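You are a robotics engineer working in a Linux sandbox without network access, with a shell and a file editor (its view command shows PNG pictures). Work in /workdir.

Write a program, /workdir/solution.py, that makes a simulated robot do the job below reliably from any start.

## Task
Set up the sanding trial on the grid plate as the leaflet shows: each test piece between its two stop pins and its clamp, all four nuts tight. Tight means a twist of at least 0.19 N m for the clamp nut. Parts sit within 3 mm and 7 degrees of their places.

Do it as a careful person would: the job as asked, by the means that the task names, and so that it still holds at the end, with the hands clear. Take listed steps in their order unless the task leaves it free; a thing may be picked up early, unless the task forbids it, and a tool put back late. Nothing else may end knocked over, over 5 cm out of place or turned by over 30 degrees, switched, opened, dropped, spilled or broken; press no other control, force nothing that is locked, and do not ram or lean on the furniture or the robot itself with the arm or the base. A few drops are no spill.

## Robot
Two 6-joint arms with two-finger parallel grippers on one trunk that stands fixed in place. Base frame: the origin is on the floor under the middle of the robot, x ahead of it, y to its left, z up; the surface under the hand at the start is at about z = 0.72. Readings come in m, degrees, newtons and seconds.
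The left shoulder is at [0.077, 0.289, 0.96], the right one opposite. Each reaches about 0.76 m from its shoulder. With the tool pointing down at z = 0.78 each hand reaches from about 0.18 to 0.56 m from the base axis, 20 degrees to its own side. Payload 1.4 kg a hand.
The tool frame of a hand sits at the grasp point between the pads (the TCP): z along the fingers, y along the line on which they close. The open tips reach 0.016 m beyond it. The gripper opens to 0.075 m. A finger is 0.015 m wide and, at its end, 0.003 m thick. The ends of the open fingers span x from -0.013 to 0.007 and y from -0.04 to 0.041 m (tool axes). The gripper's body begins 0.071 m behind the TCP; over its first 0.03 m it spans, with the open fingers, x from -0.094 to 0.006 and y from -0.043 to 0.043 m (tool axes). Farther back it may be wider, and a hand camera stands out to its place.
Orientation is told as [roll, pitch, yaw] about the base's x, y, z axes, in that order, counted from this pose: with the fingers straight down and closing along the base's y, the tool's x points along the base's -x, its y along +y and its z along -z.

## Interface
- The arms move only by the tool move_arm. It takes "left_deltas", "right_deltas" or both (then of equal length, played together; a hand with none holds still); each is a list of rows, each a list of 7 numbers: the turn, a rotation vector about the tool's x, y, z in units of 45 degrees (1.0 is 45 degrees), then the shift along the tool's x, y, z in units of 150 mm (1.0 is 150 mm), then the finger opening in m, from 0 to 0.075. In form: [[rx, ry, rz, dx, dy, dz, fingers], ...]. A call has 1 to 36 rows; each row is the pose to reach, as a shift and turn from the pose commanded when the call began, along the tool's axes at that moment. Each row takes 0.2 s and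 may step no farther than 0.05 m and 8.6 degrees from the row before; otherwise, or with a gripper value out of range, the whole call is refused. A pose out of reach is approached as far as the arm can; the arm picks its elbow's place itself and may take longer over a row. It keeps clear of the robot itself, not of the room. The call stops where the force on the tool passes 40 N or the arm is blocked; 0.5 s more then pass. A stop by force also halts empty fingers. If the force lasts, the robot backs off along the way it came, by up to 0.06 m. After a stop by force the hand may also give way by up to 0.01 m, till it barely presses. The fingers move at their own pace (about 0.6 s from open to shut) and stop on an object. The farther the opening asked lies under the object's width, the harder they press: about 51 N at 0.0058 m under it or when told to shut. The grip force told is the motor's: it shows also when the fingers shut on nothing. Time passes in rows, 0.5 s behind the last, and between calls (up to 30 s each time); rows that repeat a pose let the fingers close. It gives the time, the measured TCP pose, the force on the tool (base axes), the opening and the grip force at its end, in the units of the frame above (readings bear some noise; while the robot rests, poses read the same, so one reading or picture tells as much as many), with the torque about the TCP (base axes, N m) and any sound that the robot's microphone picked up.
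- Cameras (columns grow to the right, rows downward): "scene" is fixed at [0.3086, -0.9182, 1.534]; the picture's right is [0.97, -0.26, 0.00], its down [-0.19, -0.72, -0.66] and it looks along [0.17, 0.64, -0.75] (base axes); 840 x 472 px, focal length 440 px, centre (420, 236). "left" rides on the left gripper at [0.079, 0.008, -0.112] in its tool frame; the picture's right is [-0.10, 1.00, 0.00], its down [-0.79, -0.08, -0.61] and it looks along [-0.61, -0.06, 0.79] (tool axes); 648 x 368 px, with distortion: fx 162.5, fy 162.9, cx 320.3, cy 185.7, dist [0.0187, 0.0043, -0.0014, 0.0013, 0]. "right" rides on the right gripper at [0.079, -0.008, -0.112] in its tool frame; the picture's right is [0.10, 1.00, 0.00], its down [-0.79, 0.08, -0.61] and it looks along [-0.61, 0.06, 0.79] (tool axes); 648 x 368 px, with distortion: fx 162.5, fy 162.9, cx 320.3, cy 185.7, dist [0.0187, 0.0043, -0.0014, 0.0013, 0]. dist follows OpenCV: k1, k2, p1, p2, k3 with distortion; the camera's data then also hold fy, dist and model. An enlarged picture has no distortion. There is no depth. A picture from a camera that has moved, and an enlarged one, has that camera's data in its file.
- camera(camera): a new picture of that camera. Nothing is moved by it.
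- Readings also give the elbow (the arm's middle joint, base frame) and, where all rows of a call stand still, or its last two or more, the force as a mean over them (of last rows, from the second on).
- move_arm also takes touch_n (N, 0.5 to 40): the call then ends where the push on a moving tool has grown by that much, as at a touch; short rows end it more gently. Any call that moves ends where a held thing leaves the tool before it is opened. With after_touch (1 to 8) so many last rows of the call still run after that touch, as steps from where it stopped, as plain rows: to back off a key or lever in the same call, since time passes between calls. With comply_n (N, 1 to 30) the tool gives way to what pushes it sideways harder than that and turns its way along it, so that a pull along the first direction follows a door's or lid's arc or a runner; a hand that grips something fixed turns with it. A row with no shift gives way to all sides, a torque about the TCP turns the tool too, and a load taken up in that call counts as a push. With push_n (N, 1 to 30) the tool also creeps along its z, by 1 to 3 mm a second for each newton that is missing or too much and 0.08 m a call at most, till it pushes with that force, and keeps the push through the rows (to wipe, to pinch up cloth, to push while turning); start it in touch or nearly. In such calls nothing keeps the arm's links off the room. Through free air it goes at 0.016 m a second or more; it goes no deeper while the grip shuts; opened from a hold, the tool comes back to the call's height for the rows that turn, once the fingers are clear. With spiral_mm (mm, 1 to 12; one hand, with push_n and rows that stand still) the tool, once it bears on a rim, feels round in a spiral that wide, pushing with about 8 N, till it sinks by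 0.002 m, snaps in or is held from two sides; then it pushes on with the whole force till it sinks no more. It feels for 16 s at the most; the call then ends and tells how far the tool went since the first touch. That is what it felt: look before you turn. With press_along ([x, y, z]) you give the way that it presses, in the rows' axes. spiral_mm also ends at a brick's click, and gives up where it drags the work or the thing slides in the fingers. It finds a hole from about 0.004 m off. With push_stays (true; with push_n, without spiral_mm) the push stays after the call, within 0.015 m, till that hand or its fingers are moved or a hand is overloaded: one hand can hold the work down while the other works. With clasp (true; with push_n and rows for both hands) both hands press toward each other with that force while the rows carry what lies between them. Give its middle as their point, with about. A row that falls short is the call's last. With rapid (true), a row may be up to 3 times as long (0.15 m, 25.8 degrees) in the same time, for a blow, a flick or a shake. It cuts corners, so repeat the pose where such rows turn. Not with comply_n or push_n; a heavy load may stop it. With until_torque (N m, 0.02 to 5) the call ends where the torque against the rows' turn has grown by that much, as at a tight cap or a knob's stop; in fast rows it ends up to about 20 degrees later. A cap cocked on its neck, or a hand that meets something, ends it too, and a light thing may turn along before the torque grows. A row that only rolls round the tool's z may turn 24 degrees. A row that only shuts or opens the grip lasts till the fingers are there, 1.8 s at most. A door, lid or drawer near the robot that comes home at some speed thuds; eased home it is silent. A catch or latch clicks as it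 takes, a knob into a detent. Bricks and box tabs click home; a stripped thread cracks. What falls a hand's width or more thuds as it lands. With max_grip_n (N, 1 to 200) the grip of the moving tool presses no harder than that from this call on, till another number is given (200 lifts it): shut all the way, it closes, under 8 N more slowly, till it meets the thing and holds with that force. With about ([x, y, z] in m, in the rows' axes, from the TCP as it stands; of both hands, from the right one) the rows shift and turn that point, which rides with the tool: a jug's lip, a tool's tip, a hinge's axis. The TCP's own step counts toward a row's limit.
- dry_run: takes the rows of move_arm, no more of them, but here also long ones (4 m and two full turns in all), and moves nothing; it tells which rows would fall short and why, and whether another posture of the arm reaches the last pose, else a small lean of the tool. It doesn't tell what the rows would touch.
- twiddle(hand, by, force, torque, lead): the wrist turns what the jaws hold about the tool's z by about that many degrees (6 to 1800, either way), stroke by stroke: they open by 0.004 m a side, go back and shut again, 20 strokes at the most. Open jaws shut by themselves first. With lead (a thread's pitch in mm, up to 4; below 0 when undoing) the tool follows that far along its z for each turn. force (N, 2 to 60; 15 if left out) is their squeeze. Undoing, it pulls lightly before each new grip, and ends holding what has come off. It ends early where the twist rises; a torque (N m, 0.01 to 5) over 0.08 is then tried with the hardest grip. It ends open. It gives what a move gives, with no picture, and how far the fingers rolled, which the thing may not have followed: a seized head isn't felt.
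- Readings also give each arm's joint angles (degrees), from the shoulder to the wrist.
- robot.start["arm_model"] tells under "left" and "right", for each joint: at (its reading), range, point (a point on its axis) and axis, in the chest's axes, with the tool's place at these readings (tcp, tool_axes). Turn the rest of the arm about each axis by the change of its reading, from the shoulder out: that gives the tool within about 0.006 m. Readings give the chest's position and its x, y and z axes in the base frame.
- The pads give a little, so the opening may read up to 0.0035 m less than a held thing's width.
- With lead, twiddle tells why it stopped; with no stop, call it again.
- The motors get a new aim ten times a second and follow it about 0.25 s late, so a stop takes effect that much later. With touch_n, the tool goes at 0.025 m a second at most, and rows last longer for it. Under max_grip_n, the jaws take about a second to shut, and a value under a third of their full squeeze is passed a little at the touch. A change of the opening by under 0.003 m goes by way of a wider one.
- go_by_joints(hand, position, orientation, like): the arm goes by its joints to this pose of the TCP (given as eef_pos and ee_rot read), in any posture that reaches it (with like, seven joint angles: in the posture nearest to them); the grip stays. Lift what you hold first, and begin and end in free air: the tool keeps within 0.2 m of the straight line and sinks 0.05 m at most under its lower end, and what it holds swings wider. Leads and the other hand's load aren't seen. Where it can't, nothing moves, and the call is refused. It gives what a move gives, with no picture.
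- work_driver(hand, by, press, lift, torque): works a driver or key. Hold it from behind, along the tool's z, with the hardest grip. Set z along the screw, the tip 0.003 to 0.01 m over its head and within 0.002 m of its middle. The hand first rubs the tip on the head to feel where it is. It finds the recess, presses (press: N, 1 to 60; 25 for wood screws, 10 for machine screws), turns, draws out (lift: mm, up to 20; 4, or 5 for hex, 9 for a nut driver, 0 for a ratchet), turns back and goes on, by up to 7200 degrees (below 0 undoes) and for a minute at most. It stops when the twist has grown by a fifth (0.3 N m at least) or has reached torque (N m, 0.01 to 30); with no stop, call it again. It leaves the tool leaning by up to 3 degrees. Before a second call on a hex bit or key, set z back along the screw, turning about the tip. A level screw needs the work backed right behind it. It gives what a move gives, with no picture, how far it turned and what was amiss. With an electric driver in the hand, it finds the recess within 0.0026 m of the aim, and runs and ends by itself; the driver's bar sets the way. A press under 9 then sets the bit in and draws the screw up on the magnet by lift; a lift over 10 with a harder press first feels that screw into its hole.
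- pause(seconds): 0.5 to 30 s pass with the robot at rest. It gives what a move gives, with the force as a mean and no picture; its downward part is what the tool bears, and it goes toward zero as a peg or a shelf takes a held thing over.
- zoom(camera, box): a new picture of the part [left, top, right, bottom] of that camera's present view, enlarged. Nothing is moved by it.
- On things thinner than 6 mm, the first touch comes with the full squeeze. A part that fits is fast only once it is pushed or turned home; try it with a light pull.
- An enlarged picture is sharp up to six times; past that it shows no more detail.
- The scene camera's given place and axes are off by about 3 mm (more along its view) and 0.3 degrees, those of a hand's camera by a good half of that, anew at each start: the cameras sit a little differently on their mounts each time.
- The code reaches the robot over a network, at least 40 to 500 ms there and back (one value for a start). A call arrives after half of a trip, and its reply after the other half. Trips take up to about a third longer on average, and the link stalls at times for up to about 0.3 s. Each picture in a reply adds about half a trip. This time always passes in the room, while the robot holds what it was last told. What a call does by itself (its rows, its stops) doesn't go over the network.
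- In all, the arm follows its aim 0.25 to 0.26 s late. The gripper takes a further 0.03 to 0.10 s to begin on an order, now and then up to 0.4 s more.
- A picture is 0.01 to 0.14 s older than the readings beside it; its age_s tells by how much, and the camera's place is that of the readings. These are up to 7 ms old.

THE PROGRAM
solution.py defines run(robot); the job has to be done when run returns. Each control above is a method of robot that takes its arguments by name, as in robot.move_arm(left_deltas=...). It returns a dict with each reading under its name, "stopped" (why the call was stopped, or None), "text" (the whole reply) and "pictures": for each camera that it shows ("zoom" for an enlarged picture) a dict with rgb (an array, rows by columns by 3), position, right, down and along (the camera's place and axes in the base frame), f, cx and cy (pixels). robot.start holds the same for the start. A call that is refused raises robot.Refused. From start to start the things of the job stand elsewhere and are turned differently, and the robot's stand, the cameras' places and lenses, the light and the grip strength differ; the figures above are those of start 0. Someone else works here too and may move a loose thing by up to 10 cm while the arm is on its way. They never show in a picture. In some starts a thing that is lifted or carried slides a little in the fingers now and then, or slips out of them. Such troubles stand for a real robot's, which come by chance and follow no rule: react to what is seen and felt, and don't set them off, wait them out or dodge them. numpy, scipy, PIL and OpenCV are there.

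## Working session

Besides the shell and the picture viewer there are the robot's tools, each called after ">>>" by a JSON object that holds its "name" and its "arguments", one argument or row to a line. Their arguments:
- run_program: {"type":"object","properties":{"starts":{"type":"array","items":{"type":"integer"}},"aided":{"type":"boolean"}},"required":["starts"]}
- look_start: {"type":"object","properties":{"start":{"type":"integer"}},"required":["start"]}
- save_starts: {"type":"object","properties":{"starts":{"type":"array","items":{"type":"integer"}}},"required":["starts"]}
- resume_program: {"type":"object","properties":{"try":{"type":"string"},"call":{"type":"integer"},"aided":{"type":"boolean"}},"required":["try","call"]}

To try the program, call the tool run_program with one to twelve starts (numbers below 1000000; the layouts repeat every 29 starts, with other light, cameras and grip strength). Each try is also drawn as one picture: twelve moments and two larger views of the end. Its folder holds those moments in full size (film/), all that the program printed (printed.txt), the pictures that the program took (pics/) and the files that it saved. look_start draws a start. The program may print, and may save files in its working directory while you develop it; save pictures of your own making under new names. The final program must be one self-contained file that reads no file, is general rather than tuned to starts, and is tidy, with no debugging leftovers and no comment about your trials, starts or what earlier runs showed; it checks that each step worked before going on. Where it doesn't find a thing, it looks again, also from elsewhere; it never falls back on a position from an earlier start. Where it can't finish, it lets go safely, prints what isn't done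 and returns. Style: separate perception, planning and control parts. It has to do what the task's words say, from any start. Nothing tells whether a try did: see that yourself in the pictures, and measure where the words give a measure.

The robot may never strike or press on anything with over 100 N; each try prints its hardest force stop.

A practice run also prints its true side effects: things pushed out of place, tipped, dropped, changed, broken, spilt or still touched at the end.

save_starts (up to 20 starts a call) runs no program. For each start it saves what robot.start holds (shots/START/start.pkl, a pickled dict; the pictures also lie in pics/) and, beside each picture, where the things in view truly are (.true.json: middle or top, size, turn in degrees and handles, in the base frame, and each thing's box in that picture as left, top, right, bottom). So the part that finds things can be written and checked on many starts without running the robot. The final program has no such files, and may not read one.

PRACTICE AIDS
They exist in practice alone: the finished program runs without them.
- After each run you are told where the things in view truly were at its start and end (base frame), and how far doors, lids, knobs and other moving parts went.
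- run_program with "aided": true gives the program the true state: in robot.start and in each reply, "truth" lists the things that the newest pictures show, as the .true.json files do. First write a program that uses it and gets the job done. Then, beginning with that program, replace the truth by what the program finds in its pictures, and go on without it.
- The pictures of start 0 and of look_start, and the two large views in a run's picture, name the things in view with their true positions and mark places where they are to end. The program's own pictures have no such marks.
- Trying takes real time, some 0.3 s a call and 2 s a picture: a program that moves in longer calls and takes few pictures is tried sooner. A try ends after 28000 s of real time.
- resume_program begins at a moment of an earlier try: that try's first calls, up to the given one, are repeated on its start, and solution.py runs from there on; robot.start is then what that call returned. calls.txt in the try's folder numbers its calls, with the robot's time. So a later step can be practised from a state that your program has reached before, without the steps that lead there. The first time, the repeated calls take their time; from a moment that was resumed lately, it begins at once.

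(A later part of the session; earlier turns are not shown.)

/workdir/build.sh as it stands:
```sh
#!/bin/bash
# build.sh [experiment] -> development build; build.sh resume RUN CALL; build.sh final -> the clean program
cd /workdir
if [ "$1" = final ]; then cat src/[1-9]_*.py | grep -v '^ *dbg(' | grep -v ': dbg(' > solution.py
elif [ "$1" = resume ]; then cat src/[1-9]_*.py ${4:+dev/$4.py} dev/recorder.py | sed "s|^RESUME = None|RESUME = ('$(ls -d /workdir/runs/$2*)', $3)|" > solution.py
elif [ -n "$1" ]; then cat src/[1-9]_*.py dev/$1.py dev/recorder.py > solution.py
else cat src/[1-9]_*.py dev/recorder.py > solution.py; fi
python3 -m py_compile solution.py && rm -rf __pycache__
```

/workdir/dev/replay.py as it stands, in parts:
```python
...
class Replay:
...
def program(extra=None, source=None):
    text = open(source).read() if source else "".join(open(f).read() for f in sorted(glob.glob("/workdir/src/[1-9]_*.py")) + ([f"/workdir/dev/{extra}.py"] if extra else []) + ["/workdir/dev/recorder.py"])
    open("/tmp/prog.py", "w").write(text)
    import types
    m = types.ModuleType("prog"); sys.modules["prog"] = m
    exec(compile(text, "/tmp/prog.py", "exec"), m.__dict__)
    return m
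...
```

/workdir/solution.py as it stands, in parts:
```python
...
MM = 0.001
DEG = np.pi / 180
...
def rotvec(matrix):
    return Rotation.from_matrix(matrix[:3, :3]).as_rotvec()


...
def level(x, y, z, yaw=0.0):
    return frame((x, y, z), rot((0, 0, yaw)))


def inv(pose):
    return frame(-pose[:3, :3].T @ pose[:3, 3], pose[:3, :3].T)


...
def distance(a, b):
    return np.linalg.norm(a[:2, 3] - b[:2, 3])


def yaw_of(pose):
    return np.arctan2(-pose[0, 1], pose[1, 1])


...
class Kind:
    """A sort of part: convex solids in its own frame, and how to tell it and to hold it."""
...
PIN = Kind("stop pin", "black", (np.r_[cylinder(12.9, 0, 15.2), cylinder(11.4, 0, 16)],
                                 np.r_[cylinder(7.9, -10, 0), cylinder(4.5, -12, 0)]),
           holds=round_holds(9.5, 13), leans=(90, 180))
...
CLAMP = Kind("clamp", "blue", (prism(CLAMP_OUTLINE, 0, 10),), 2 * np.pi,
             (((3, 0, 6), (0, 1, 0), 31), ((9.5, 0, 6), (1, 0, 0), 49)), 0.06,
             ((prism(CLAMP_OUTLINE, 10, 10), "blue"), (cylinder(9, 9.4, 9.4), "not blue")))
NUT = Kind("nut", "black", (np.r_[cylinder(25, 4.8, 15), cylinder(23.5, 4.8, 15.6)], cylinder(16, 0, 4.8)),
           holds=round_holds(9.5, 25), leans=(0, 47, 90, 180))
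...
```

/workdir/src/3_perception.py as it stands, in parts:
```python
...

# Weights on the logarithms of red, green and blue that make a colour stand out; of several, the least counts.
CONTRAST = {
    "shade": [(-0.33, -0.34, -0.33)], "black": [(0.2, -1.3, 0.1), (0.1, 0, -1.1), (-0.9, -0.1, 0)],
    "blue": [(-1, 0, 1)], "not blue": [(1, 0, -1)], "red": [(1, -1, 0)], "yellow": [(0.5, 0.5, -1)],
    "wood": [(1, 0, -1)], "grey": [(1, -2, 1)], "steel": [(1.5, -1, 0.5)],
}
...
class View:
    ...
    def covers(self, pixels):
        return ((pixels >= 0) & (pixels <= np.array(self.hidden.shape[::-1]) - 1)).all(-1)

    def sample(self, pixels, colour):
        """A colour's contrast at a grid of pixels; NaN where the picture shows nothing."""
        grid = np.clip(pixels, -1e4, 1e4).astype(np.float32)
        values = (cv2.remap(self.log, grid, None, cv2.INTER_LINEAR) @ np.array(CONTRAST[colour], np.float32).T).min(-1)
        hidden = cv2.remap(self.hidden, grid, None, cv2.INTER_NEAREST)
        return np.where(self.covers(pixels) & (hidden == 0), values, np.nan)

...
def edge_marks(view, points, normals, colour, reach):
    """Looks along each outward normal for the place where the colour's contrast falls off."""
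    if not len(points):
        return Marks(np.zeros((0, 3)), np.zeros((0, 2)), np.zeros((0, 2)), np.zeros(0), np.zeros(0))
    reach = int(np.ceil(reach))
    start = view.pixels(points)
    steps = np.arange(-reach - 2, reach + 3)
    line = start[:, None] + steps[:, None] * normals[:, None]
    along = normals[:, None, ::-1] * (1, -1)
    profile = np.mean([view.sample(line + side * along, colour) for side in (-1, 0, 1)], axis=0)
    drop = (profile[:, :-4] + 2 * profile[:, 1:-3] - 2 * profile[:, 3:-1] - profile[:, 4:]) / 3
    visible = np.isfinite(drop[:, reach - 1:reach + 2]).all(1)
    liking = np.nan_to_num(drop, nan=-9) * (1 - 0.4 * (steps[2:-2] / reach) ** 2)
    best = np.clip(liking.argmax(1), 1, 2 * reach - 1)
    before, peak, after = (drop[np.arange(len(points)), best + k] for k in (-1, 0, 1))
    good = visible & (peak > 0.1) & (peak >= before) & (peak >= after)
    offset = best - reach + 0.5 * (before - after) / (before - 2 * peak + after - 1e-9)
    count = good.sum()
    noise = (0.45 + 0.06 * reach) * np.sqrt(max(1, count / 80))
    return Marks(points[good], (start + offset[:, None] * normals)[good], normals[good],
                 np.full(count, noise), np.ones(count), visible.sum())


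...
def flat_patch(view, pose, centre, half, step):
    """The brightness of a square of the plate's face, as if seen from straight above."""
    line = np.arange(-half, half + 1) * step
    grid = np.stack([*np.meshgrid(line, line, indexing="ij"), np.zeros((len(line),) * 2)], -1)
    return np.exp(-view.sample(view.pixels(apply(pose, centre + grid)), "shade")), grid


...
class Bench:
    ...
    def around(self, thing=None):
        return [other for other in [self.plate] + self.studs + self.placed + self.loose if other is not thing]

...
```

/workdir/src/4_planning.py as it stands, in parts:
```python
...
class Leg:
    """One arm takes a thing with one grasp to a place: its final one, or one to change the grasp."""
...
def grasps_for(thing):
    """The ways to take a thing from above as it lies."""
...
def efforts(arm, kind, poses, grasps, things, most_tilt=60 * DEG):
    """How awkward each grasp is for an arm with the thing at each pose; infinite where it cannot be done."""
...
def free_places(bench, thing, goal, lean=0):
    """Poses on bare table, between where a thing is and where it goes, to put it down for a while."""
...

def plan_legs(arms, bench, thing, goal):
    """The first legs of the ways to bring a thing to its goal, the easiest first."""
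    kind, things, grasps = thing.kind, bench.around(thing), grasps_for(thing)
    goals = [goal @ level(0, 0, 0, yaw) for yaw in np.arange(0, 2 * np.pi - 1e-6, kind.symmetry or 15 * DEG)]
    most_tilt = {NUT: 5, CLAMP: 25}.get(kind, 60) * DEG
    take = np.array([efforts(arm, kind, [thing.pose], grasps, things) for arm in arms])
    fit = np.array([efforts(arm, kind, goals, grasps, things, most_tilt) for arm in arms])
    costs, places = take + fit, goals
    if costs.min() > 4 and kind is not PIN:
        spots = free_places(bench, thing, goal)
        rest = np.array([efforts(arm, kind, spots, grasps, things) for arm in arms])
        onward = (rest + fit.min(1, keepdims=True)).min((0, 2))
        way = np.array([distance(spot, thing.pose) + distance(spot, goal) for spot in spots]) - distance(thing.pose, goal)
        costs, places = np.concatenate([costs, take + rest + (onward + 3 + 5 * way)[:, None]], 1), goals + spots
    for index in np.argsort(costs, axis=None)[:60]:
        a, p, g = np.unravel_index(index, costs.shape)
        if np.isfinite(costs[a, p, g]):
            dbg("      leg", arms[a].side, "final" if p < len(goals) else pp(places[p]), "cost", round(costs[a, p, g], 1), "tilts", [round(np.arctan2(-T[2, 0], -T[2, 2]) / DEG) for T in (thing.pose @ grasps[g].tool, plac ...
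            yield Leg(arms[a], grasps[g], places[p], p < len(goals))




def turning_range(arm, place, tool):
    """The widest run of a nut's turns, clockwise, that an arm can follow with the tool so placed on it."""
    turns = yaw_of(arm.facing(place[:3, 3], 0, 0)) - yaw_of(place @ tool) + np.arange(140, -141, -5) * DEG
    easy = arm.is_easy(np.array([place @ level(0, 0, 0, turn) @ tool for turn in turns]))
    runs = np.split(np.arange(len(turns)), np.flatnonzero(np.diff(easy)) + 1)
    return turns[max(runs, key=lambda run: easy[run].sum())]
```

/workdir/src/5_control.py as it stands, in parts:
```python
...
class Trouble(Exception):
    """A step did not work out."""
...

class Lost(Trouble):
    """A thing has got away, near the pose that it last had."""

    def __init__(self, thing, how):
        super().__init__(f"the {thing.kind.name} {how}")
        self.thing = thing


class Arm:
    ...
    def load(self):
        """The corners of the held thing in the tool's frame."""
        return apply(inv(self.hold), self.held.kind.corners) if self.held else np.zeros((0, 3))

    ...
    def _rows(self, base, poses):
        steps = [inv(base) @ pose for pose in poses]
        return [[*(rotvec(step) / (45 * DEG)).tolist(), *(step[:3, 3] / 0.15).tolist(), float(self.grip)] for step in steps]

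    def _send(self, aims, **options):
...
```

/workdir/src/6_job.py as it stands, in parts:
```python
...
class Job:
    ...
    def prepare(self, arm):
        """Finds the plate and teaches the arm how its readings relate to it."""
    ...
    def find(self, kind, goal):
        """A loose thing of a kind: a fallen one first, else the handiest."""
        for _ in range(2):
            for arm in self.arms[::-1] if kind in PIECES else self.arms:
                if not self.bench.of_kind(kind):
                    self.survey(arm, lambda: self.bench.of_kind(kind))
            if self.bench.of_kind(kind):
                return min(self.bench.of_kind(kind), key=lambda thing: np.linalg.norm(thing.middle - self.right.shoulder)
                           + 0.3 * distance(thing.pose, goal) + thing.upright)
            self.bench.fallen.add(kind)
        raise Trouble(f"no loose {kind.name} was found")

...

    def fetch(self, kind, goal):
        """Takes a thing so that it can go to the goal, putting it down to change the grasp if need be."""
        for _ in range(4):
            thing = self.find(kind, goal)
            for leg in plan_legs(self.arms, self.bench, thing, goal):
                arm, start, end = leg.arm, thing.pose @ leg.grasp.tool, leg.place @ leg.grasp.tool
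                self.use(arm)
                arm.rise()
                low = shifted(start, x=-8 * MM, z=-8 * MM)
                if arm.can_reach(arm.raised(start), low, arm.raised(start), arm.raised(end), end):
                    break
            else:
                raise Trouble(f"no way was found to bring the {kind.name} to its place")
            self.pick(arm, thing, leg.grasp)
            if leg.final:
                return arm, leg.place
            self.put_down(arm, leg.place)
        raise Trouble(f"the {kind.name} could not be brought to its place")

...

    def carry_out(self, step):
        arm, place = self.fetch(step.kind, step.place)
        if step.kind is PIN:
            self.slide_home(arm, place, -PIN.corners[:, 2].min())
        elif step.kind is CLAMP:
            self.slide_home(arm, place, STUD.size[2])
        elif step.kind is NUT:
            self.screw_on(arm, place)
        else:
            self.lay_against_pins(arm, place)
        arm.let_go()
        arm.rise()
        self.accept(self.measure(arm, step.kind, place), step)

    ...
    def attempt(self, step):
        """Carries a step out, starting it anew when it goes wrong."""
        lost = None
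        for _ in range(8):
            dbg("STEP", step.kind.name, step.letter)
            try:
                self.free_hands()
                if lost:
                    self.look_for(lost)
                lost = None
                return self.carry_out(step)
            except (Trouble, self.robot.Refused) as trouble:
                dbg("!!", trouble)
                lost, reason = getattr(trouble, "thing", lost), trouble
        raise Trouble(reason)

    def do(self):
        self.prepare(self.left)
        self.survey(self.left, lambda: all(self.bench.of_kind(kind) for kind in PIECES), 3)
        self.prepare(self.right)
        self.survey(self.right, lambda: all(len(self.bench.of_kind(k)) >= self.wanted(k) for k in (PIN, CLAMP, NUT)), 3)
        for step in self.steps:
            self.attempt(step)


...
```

```bash
cd /workdir && cat > dev/edit.py <<'EOF'
def edit(p, *pairs):
    p = p if p.startswith("/") else "/workdir/" + p
    s = open(p).read()
    for a, b in pairs:
        assert s.count(a) == 1, (p, a, s.count(a))
        s = s.replace(a, b)
    open(p, "w").write(s)
EOF
cat > dev/recorder.py <<'EOF'

# ---- development harness (not part of the final program)
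import pickle as _pickle, sys as _sys, traceback as _tb, time as _time
DEBUG = {"log": [], "t": 0.0, "out": _sys.stdout, "n": 0, "snap": None}
RESUME = None
def _pack(o):
    if isinstance(o, dict):
        return {k: (("png", cv2.imencode(".png", v)[1].tobytes()) if k == "rgb" else _pack(v)) for k, v in o.items()}
    return o
class _Pickler(_pickle.Pickler):
    def persistent_id(self, o):
        if isinstance(o, type) and globals().get(o.__name__) is o and o.__module__ == Kind.__module__: return ("class", o.__name__)
        if isinstance(o, Kind): return ("kind", o.name)
        if type(o).__name__ in ("Recorder", "Replay"): return ("robot", None)
class _Unpickler(_pickle.Unpickler):
    def persistent_load(self, key):
        if key[0] == "class": return globals()[key[1]]
        if key[0] == "kind": return [k for k in globals().values() if isinstance(k, Kind) and k.name == key[1]][0]
        return DEBUG["robot"]
_attempt, _init = Job.attempt, Job.__init__
def _attempt2(self, step, *a):
    if DEBUG["snap"]:
        for arm in self.arms: arm.wide.log = arm.wide.log[:1, :1]
        with open(f"{DEBUG['snap']}/snap_{DEBUG['n']}.pkl", "wb") as f: _Pickler(f).dump(self.__dict__)
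    return _attempt(self, step, *a)
Job.attempt = _attempt2
def _init2(self, robot):
    if not RESUME: return _init(self, robot)
    DEBUG["robot"] = robot; DEBUG["n"] = robot.n = RESUME[1]
    self.__dict__.update(_Unpickler(open(f"{RESUME[0]}/snap_{RESUME[1]}.pkl", "rb")).load())
    self.get_ready = lambda: None
Job.__init__ = _init2
class Recorder:
    def __init__(self, robot):
        self._robot, self.start, self.Refused = robot, robot.start, robot.Refused
        self._f = open("calls.pkl", "wb"); _pickle.dump(_pack(dict(self.start)), self._f); self.n = 0
    def __getattr__(self, name):
        def call(**kw):
            self.n += 1; DEBUG["n"] = self.n
            try: r = getattr(self._robot, name)(**kw)
            except self.Refused as e:
                _pickle.dump((name, kw, str(e)), self._f); self._f.flush(); dbg("REFUSED", name, e); raise
            DEBUG["t"] = r.get("time_s", DEBUG["t"]); DEBUG["last"] = r
            _pickle.dump((name, kw, _pack(dict(r))), self._f); self._f.flush()
            extra = [l for l in r["text"].split("\n") if name not in ("zoom", "camera") and not any(l.startswith(p) for p in ("left_", "right_", "chest", "time_s", "left joints allow", "right joints allow", "every row is in"))]
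            if extra or r["stopped"]: dbg("        >>", name, extra or r["stopped"])
            return r
        return call
def dbg(*a):
    with np.printoptions(precision=2, suppress=True, linewidth=200):
        print(f"#{DEBUG.get('n', 0)} {DEBUG['t']:.0f}s", *a, file=DEBUG["out"], flush=True)
def tw(t): return np.asarray(t)[:6] * [1e3, 1e3, 1e3, 1 / DEG, 1 / DEG, 1 / DEG]
def pp(T): return np.r_[T[:3, 3] * 1e3, np.round(rotvec(T) / DEG, 1)]
_run = run
def run(robot):
    DEBUG["out"] = open("dbg.txt", "w"); DEBUG["snap"] = "."
    try: _run(Recorder(robot))
    except Exception as e:
        dbg(_tb.format_exc()); print("CRASH", repr(e))
EOF
cat > dev/snap.py <<'EOF'
"""snap.py RUN LAST : writes state snapshots for an older try by replaying its own source."""
import sys; sys.path.insert(0,'/workdir/dev')
from replay import *
folder = sorted(glob.glob("/workdir/runs/" + sys.argv[1] + "*"))[0]
text = open(folder + "/solution.py").read().split("# ---- development harness")[0] + open("/workdir/dev/recorder.py").read()
open("/tmp/snapsrc%d.py" % os.getpid(), "w").write(text)
m = program(source="/tmp/snapsrc%d.py" % os.getpid()); m.DEBUG["out"] = open("/dev/null", "w"); m.DEBUG["snap"] = folder
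try: m._run(Replay(folder, m.DEBUG, stop=int(sys.argv[2])))
except End as e: print("END", e)
EOF
(python3 dev/snap.py 022_start7 380 &  python3 dev/snap.py 022_start12 349; wait); ls runs/022_start7 runs/022_start12 | tr '\n' ' '
python3 - <<'EOF'
import sys; sys.path.insert(0,'/workdir/dev')
from edit import edit
edit('src/3_perception.py',
('of several, the least counts.','any one of several may do.'),
('"black": [(0.2, -1.3, 0.1), (0.1, 0, -1.1), (-0.9, -0.1, 0)],','"black": [(0.2, -1.3, 0.1), (0.1, 0, -1.1), (-0.9, 0, 0)],'),
('"grey": [(1, -2, 1)],','"grey": [(1, -2, 1), (-0.4, -0.5, -0.4)],'),
('''        """A colour's contrast at a grid''','''        """A colour's contrasts at a grid'''),
("values = (cv2.remap(self.log, grid, None, cv2.INTER_LINEAR) @ np.array(CONTRAST[colour], np.float32).T).min(-1)","values = cv2.remap(self.log, grid, None, cv2.INTER_LINEAR) @ np.array(CONTRAST[colour], np.float32).T"),
("np.where(self.covers(pixels) & (hidden == 0), values, np.nan)","np.where((self.covers(pixels) & (hidden == 0))[..., None], values, np.nan)"),
("2 * profile[:, 3:-1] - profile[:, 4:]) / 3\n","2 * profile[:, 3:-1] - profile[:, 4:]).max(-1) / 3\n"),
('centre + grid)), "shade")), grid','centre + grid)), "shade")[..., 0]), grid'))
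edit('src/5_control.py',
('''        steps = [inv(base) @ pose for pose in poses]
        return [[*(rotvec(step) / (45 * DEG)).tolist(), *(step[:3, 3] / 0.15).tolist(), float(self.grip)] for step in steps]
''','''        rows, last = [], np.zeros(3)
        for step in inv(base) @ np.array(poses):
            turn = rotvec(step)
            long_way = turn * (1 - 2 * np.pi / max(np.linalg.norm(turn), 1e-9))
            last = min(turn, long_way, key=lambda way: np.linalg.norm(way - last))
            rows.append([*(last / (45 * DEG)).tolist(), *(step[:3, 3] / 0.15).tolist(), float(self.grip)])
        return rows
'''))
s=open('/workdir/src/4_planning.py').read()
a=s.index("def plan_legs"); b=s.index("def turning_range")
s=s[:a]+'''def plan_legs(arms, bench, thing, goal, whim):
    """The first legs of the ways to bring a thing to its goal, the easiest first; whim shuffles that order a little."""
    kind, things, grasps = thing.kind, bench.around(thing), grasps_for(thing)

    def costs_at(places, grasps, most_tilt=60 * DEG):
        return np.array([efforts(arm, kind, places, grasps, things, most_tilt) for arm in arms])

    def ranked(costs, places, finals):
        for index in np.argsort(costs + whim * np.random.rand(len(arms), 1, len(grasps)), axis=None)[:40]:
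            a, p, g = np.unravel_index(index, costs.shape)
            if np.isfinite(costs[a, p, g]):
                dbg("      leg", arms[a].side, "final" if p < finals else pp(places[p]), "cost", round(costs[a, p, g], 1), "tilts", [round(np.arctan2(-T[2, 0], -T[2, 2]) / DEG) for T in (thing.pose @ grasps[g].tool, places[p] @ grasps[g].tool)], "yaws", round(yaw_of(thing.pose @ grasps[g].tool) / DEG), round(yaw_of(places[p] @ grasps[g].tool) / DEG), "width", round(grasps[g].width / MM))
                yield Leg(arms[a], grasps[g], places[p], p < finals)

    goals = [goal @ level(0, 0, 0, yaw) for yaw in np.arange(0, 2 * np.pi - 1e-6, kind.symmetry or 15 * DEG)]
    take, fit = costs_at([thing.pose], grasps), costs_at(goals, grasps, {NUT: 5, CLAMP: 25}.get(kind, 60) * DEG)
    direct = take + fit
    easy = direct < (np.inf if kind is PIN else 4)
    yield from ranked(np.where(easy, direct, np.inf), goals, len(goals))
    spots = free_places(bench, thing, goal)
    rest = costs_at(spots, grasps)
    onward = (rest + fit.min(1, keepdims=True)).min((0, 2))
    way = np.array([distance(spot, thing.pose) + distance(spot, goal) for spot in spots]) - distance(thing.pose, goal)
    relays = take + rest + (onward + 3 + 5 * way)[:, None]
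    yield from ranked(np.concatenate([np.where(easy, np.inf, direct), relays], 1), goals + spots, len(goals))


'''+s[b:]
open('/workdir/src/4_planning.py','w').write(s)
edit('src/6_job.py',
("def fetch(self, kind, goal):","def fetch(self, kind, goal, whim):"),
("plan_legs(self.arms, self.bench, thing, goal):","plan_legs(self.arms, self.bench, thing, goal, whim):"),
("def carry_out(self, step):\n        arm, place = self.fetch(step.kind, step.place)","def carry_out(self, step, whim):\n        arm, place = self.fetch(step.kind, step.place, whim)"),
("        lost = None\n        for _ in range(8):","        lost, failures = None, 0\n        for _ in range(10):"),
("return self.carry_out(step)","return self.carry_out(step, failures)"),
('''                lost, reason = getattr(trouble, "thing", lost), trouble
''','''                lost, reason = getattr(trouble, "thing", lost), trouble
                failures += not isinstance(trouble, Moved)
                if isinstance(trouble, Missing):
                    break
'''),
('''raise Trouble(f"no loose {kind.name} was found")''','''raise Missing(f"no loose {kind.name} was found")'''),
("    def do(self):\n        self.prepare(self.left)","    def get_ready(self):\n        self.prepare(self.left)"),
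('''        for step in self.steps:
            self.attempt(step)
''','''
    def do(self):
        self.get_ready()
        for step in self.steps:
            if step not in self.done:
                self.attempt(step)
'''))
edit('src/5_control.py',('class Lost(Trouble):','''class Missing(Trouble):
    """A thing is nowhere to be found."""


class Lost(Trouble):'''))
EOF
./build.sh resume 022_start7 378
```

```text
END stop
END stop
runs/022_start12: calls.pkl calls.txt dbg.txt film film.png pics printed.txt snap_103.pkl snap_136.pkl snap_164.pkl snap_191.pkl snap_216.pkl snap_290.pkl snap_319.pkl snap_348.pkl snap_46.pkl snap_72.pkl solution.py  runs/022_start7: calls.pkl calls.txt dbg.txt film film.png pics printed.txt snap_120.pkl snap_162.pkl snap_226.pkl snap_251.pkl snap_286.pkl snap_315.pkl snap_344.pkl snap_378.pkl snap_46.pkl snap_92.pkl solution.py 
```

>>> {"name": "resume_program", "arguments": {
  "try": "022_start7",
  "call": 378
}}

```text
start 7: the program ran to its end; ended at 412 s after 0 calls; force stops 0; side effects: none; picture: runs/023_start7/film.png
truly, at the start (base frame, m): beech test piece middle [0.27, 0.135, 0.734], turned -95.0 degrees; stop pin middle [0.509, -0.352, 0.743], turned -78.0 degrees; stop pin middle [0.518, -0.391, 0.743], turned -78.0 degrees; side clamp middle [0.212, -0.371, 0.725], turned -113.0 degrees; primed test piece middle [0.327, 0.277, 0.734], turned -77.0 degrees; stop pin middle [0.526, -0.43, 0.743], turned -78.0 degrees; stop pin middle [0.534, -0.469, 0.743], turned -78.0 degrees; side clamp middle [0.213, -0.475, 0.725], turned -74.0 degrees; brass test piece middle [0.428, 0.157, 0.734], turned -105.0 degrees; stop pin middle [0.549, -0.344, 0.743], turned -78.0 degrees; stop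 pin middle [0.557, -0.383, 0.743], turned -78.0 degrees; side clamp middle [0.414, -0.33, 0.725], turned -69.0 degrees; lacquered test piece middle [0.584, 0.241, 0.734], turned -164.0 degrees; stop pin middle [0.565, -0.422, 0.743], turned -78.0 degrees; stop pin middle [0.573, -0.461, 0.743], turned -78.0 degrees; side clamp middle [0.312, -0.475, 0.725], turned -9.0 degrees
truly, at the end (base frame, m): beech test piece middle [0.39, 0.043, 0.75], turned -90.0 degrees; stop pin middle [0.462, 0.06, 0.738], turned -29.0 degrees; stop pin middle [0.462, 0.028, 0.738], turned -29.0 degrees; side clamp middle [0.212, -0.371, 0.725], turned -113.0 degrees; primed test piece middle [0.327, 0.277, 0.734], turned -77.0 degrees; stop pin middle [0.43, -0.068, 0.738], turned -15.0 degrees; stop pin middle [0.366, -0.164, 0.738], turned -45.0 degrees; side clamp middle [0.213, -0.475, 0.725], turned -74.0 degrees; brass test piece middle [0.428, 0.157, 0.734], turned -105.0 degrees; stop pin middle [0.43, -0.036, 0.738], turned -30.0 degrees; stop pin middle [0.366, -0.132, 0.738], turned -44.0 degrees; side clamp middle [0.414, -0.33, 0.725], turned -69.0 degrees; lacquered test piece middle [0.584, 0.241, 0.734], turned -164.0 degrees; stop pin middle [0.398, -0.228, 0.738], turned -60.0 degrees; stop pin middle [0.398, -0.26, 0.738], turned -60.0 degrees; side clamp middle [0.312, -0.475, 0.725], turned -9.0 degrees
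CRASH AttributeError("Can't get local object '_init2.<locals>.<lambda>'")
```

```bash
cd /workdir; cat > dev/sum.sh <<'EOF'
#!/bin/bash
# sum.sh RUN [pattern] : the main events of tries
for d in /workdir/runs/$1*; do echo "== $d"; grep -E "${2:-STEP|!!|Trace|Error|REFUSED|>>}" $d/dbg.txt | sed 's/  */ /g' | cut -c1-${3:-150}; done
EOF
chmod +x dev/sum.sh; dev/sum.sh 023 "STEP|!!|Trace|Error|REFUSED|>>|measured|leg|turns|stroke"
```

```text
== /workdir/runs/023_start7
#378 0s Traceback (most recent call last):
AttributeError: Can't get local object '_init2.<locals>.<lambda>'
```

```bash
cd /workdir && ls && cat build.sh && cat dev/recorder.py && wc -l src/*.py
```

```text
build.sh
dev
pics
runs
shots
solution.py
src
src_bak_021
start0
#!/bin/bash
# build.sh [experiment] -> development build; build.sh resume RUN CALL; build.sh final -> the clean program
cd /workdir
if [ "$1" = final ]; then cat src/[1-9]_*.py | grep -v '^ *dbg(' | grep -v ': dbg(' > solution.py
elif [ "$1" = resume ]; then cat src/[1-9]_*.py ${4:+dev/$4.py} dev/recorder.py | sed "s|^RESUME = None|RESUME = ('$(ls -d /workdir/runs/$2*)', $3)|" > solution.py
elif [ -n "$1" ]; then cat src/[1-9]_*.py dev/$1.py dev/recorder.py > solution.py
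else cat src/[1-9]_*.py dev/recorder.py > solution.py; fi
python3 -m py_compile solution.py && rm -rf __pycache__

# ---- development harness (not part of the final program)
import pickle as _pickle, sys as _sys, traceback as _tb, time as _time
DEBUG = {"log": [], "t": 0.0, "out": _sys.stdout, "n": 0, "snap": None}
RESUME = None
def _pack(o):
    if isinstance(o, dict):
        return {k: (("png", cv2.imencode(".png", v)[1].tobytes()) if k == "rgb" else _pack(v)) for k, v in o.items()}
    return o
class _Pickler(_pickle.Pickler):
    def persistent_id(self, o):
        if isinstance(o, type) and globals().get(o.__name__) is o and o.__module__ == Kind.__module__: return ("class", o.__name__)
        if isinstance(o, Kind): return ("kind", o.name)
        if type(o).__name__ in ("Recorder", "Replay"): return ("robot", None)
class _Unpickler(_pickle.Unpickler):
    def persistent_load(self, key):
        if key[0] == "class": return globals()[key[1]]
        if key[0] == "kind": return [k for k in globals().values() if isinstance(k, Kind) and k.name == key[1]][0]
        return DEBUG["robot"]
_attempt, _init = Job.attempt, Job.__init__
def _attempt2(self, step, *a):
    if DEBUG["snap"]:
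        for arm in self.arms: arm.wide.log = arm.wide.log[:1, :1]
        with open(f"{DEBUG['snap']}/snap_{DEBUG['n']}.pkl", "wb") as f: _Pickler(f).dump(self.__dict__)
    return _attempt(self, step, *a)
Job.attempt = _attempt2
def _init2(self, robot):
    if not RESUME: return _init(self, robot)
    DEBUG["robot"] = robot; DEBUG["n"] = robot.n = RESUME[1]
    self.__dict__.update(_Unpickler(open(f"{RESUME[0]}/snap_{RESUME[1]}.pkl", "rb")).load())
    self.get_ready = lambda: None
Job.__init__ = _init2
class Recorder:
    def __init__(self, robot):
        self._robot, self.start, self.Refused = robot, robot.start, robot.Refused
        self._f = open("calls.pkl", "wb"); _pickle.dump(_pack(dict(self.start)), self._f); self.n = 0
    def __getattr__(self, name):
        def call(**kw):
            self.n += 1; DEBUG["n"] = self.n
            try: r = getattr(self._robot, name)(**kw)
            except self.Refused as e:
                _pickle.dump((name, kw, str(e)), self._f); self._f.flush(); dbg("REFUSED", name, e); raise
            DEBUG["t"] = r.get("time_s", DEBUG["t"]); DEBUG["last"] = r
            _pickle.dump((name, kw, _pack(dict(r))), self._f); self._f.flush()
            extra = [l for l in r["text"].split("\n") if name not in ("zoom", "camera") and not any(l.startswith(p) for p in ("left_", "right_", "chest", "time_s", "left joints allow", "right joints allow", "every row is in"))]
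            if extra or r["stopped"]: dbg("        >>", name, extra or r["stopped"])
            return r
        return call
def dbg(*a):
    with np.printoptions(precision=2, suppress=True, linewidth=200):
        print(f"#{DEBUG.get('n', 0)} {DEBUG['t']:.0f}s", *a, file=DEBUG["out"], flush=True)
def tw(t): return np.asarray(t)[:6] * [1e3, 1e3, 1e3, 1 / DEG, 1 / DEG, 1 / DEG]
def pp(T): return np.r_[T[:3, 3] * 1e3, np.round(rotvec(T) / DEG, 1)]
_run = run
def run(robot):
    DEBUG["out"] = open("dbg.txt", "w"); DEBUG["snap"] = "."
    try: _run(Recorder(robot))
    except Exception as e:
        dbg(_tb.format_exc()); print("CRASH", repr(e))
  110 src/1_geometry.py
  126 src/2_parts.py
  493 src/3_perception.py
  322 src/4_planning.py
  266 src/5_control.py
  382 src/6_job.py
 1699 total
```

```bash
cd /workdir && cat src/1_geometry.py src/2_parts.py
```

```text
"""Sets up the sanding trial on the grid plate.

All places are kept in the plate's frame: the origin is the middle hole of row 1, x runs
from the studs to the holes, y to the left and z up from the plate's face. The joint
readings only tell roughly where a hand is, so each hand camera keeps measuring its own
pose against the plate, and every grasp and every fit is lined up by sight.
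"""
import copy
from dataclasses import dataclass

import cv2
import numpy as np
from scipy.spatial.transform import Rotation

MM = 0.001
DEG = np.pi / 180


# ======================================================================================
# Geometry
# ======================================================================================

def rot(vector):
    return cv2.Rodrigues(np.asarray(vector, float))[0]


def rotvec(matrix):
    return Rotation.from_matrix(matrix[:3, :3]).as_rotvec()


def frame(position=(0, 0, 0), axes=np.eye(3)):
    pose = np.eye(4)
    pose[:3, :3], pose[:3, 3] = axes, position
    return pose


def level(x, y, z, yaw=0.0):
    return frame((x, y, z), rot((0, 0, yaw)))


def inv(pose):
    return frame(-pose[:3, :3].T @ pose[:3, 3], pose[:3, :3].T)


def apply(pose, points):
    return np.asarray(points, float) @ pose[:3, :3].T + pose[:3, 3]


def shifted(pose, x=0.0, y=0.0, z=0.0):
    return frame((x, y, z)) @ pose


def slid(pose, eye, height):
    """A pose moved along the line of sight to a height."""
    ray = (pose - eye)[:3, 3]
    return shifted(pose, *ray * (height - pose[2, 3]) / ray[2])


def nudge(twist, pivot):
    """The motion that turns by twist[3:] about the pivot and then shifts by twist[:3]."""
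    turn = rot(twist[3:6])
    return frame(pivot + twist[:3] - turn @ pivot, turn)


def twist_between(start, end, pivot):
    motion = end @ inv(start)
    return np.r_[apply(motion, pivot) - pivot, rotvec(motion)]


def twist_map(pose, pivot):
    """Turns small motions along and about a pose's own axes into twists about the pivot."""
    axes = pose[:3, :3]
    lever = np.cross(axes.T, pivot - pose[:3, 3]).T
    return np.block([[axes, lever], [np.zeros((3, 3)), axes]])


def distance(a, b):
    return np.linalg.norm(a[:2, 3] - b[:2, 3])


def yaw_of(pose):
    return np.arctan2(-pose[0, 1], pose[1, 1])


def lean_of(pose):
    return np.arccos(np.clip(pose[2, 2], -1, 1))


def wrap(angle, period=2 * np.pi):
    return (angle + period / 2) % period - period / 2


def tool_axes(yaw, tilt):
    """Fingers down with the camera behind them, tilted tips forward and turned by yaw."""
    return rot((0, 0, yaw)) @ rot((0, -tilt, 0)) @ np.diag([-1.0, 1.0, -1.0])


def prism(outline, bottom, top):
    return np.array([(x, y, z) for z in (bottom, top) for x, y in outline]) * MM


def box(length, width, bottom, top):
    return prism([(i * length / 2, j * width / 2) for i in (-1, 1) for j in (-1, 1)], bottom, top)


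def cylinder(diameter, bottom, top):
    turns = np.arange(32) * np.pi / 16
    return prism(np.c_[np.cos(turns), np.sin(turns)] * diameter / 2, bottom, top)


# ======================================================================================
# The parts, and where the leaflet puts them
# ======================================================================================

@dataclass(frozen=True, eq=False)
class Kind:
    """A sort of part: convex solids in its own frame, and how to tell it and to hold it."""
    name: str
    colour: str
    solids: tuple
    symmetry: float = 0.0      # smallest turn that leaves it looking the same; 0 if round
    holds: tuple = ()          # a point between the pads, the line on which they close and the width, in mm
    mass: float = 0.03
    faces: tuple = ()          # further outlines that show, each with the colour inside it
    leans: tuple = (0,)        # the angles, in degrees, at which it can rest on a level

    @property
    def corners(self):
        return np.concatenate(self.solids)

    @property
    def size(self):
        return np.ptp(self.corners, axis=0)

    @property
    def middle(self):
        return self.corners.min(0) + self.size / 2

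    def resting(self, lean=0):
        """Its pose when it rests at this lean with its middle over the origin."""
        axes = rot((0, lean * DEG, 0))
        return frame((*-(axes @ self.middle)[:2], -(self.corners @ axes[2]).min()), axes)


@dataclass(eq=False)
class Thing:
    kind: Kind
    pose: np.ndarray
    score: float = 1.0         # how well it matched when it was last seen
    seated: bool = False       # whether its stem is out of sight in a hole

    @property
    def solids(self):
        return [apply(self.pose, solid) for solid in self.kind.solids[:1 if self.seated else None]]

    @property
    def corners(self):
        return np.concatenate(self.solids)

    @property
    def middle(self):
        return apply(self.pose, self.kind.middle)

    @property
    def upright(self):
        return lean_of(self.pose) < 20 * DEG

    @property
    def symmetry(self):
        return self.kind.symmetry or (0.0 if abs(self.pose[2, 2]) > 0.94 else 2 * np.pi)

    def turned_from(self, pose):
        return wrap(yaw_of(self.pose) - yaw_of(pose), self.symmetry) if self.symmetry else 0.0


def test_piece(name, colour, length, mass):
    holds = [((0, 0, 13), (0, 1, 0), 50), ((0, 0, 13), (1, 0, 0), length)]
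    return Kind(name + " test piece", colour, (box(length, 50, 0, 28),), np.pi,
                tuple(hold for hold in holds if hold[2] < 70), mass)


def round_holds(height, width):
    return tuple(((0, 0, height), (np.cos(a), np.sin(a), 0), width) for a in np.arange(0, 180, 15) * DEG)


BEECH = test_piece("beech", "wood", 132, 0.13)
PRIMED = test_piece("primed", "grey", 100, 0.15)
BRASS = test_piece("brass", "yellow", 36, 0.42)
LACQUERED = test_piece("lacquered", "red", 68, 0.1)
PIN = Kind("stop pin", "black", (np.r_[cylinder(12.9, 0, 15.2), cylinder(11.4, 0, 16)],
                                 np.r_[cylinder(7.9, -10, 0), cylinder(4.5, -12, 0)]),
           holds=round_holds(9.5, 13), leans=(90, 180))
CLAMP_OUTLINE = [(-14.9, -10.8), (23.8, -17.8), (32.6, -17.8), (32.6, 17.8), (23.8, 17.8), (-14.9, 10.8)]
CLAMP = Kind("clamp", "blue", (prism(CLAMP_OUTLINE, 0, 10),), 2 * np.pi,
             (((3, 0, 6), (0, 1, 0), 31), ((9.5, 0, 6), (1, 0, 0), 49)), 0.06,
             ((prism(CLAMP_OUTLINE, 10, 10), "blue"), (cylinder(9, 9.4, 9.4), "not blue")))
NUT = Kind("nut", "black", (np.r_[cylinder(25, 4.8, 15), cylinder(23.5, 4.8, 15.6)], cylinder(16, 0, 4.8)),
           holds=round_holds(9.5, 25), leans=(0, 47, 90, 180))
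RACK = Kind("pin rack", "wood", (box(80, 160, 0, 21),), np.pi)
RACK_SEATS = [level(x * MM, y * MM, RACK.size[2]) for x in (-20, 20) for y in (60, 20, -20, -60)]

TABLE_HEIGHT = 0.72
TABLE = -16 * MM
PITCH = 32 * MM
PLATE_NEAR, PLATE_FAR, PLATE_SIDE = -110.2 * MM, 118.2 * MM, 184.4 * MM
PLATE = Kind("grid plate", "steel", (box(228.4, 368.8, -16, 0) + (4 * MM, 0, 0),))
HOLES = np.array([(row * PITCH, column * PITCH, -0.6 * MM) for row in range(4) for column in range(-5, 6)])
LETTERS = np.array([(-98.1, 116.3, 0), (-97.8, 21, 0), (-97.8, -74.6, 0), (-98.1, -171.4, 0)]) * MM
STUD = Kind("stud", "steel", (cylinder(8, 0, 20),))
STUD_X = -77.9 * MM

# Each station's letter, its middle line, the row of its pins and its test piece.
STATIONS = (("A", 4.5 * PITCH, 4, BEECH), ("B", 1.5 * PITCH, 3, PRIMED),
            ("C", -1.5 * PITCH, 1, BRASS), ("D", -4.5 * PITCH, 2, LACQUERED))
PIECES = tuple(piece for *_, piece in STATIONS)


@dataclass(frozen=True, eq=False)
class Step:
    letter: str
    kind: Kind
    place: np.ndarray


def leaflet_steps():
    """All that is to be done, in the leaflet's order."""
    pins, pieces, clamps, nuts = [], [], [], []
    for letter, y, row, piece in STATIONS:
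        x = (row - 1) * PITCH
        pins += [Step(letter, PIN, level(x, y + side * PITCH / 2, 0)) for side in (1, -1)]
        pieces.append(Step(letter, piece, level(x - (PIN.size[0] + piece.size[0]) / 2, y, 0)))
        clamps.append(Step(letter, CLAMP, level(STUD_X, y, 0)))
        nuts.append(Step(letter, NUT, level(STUD_X, y, CLAMP.size[2])))
    return pins + pieces + clamps + nuts
```

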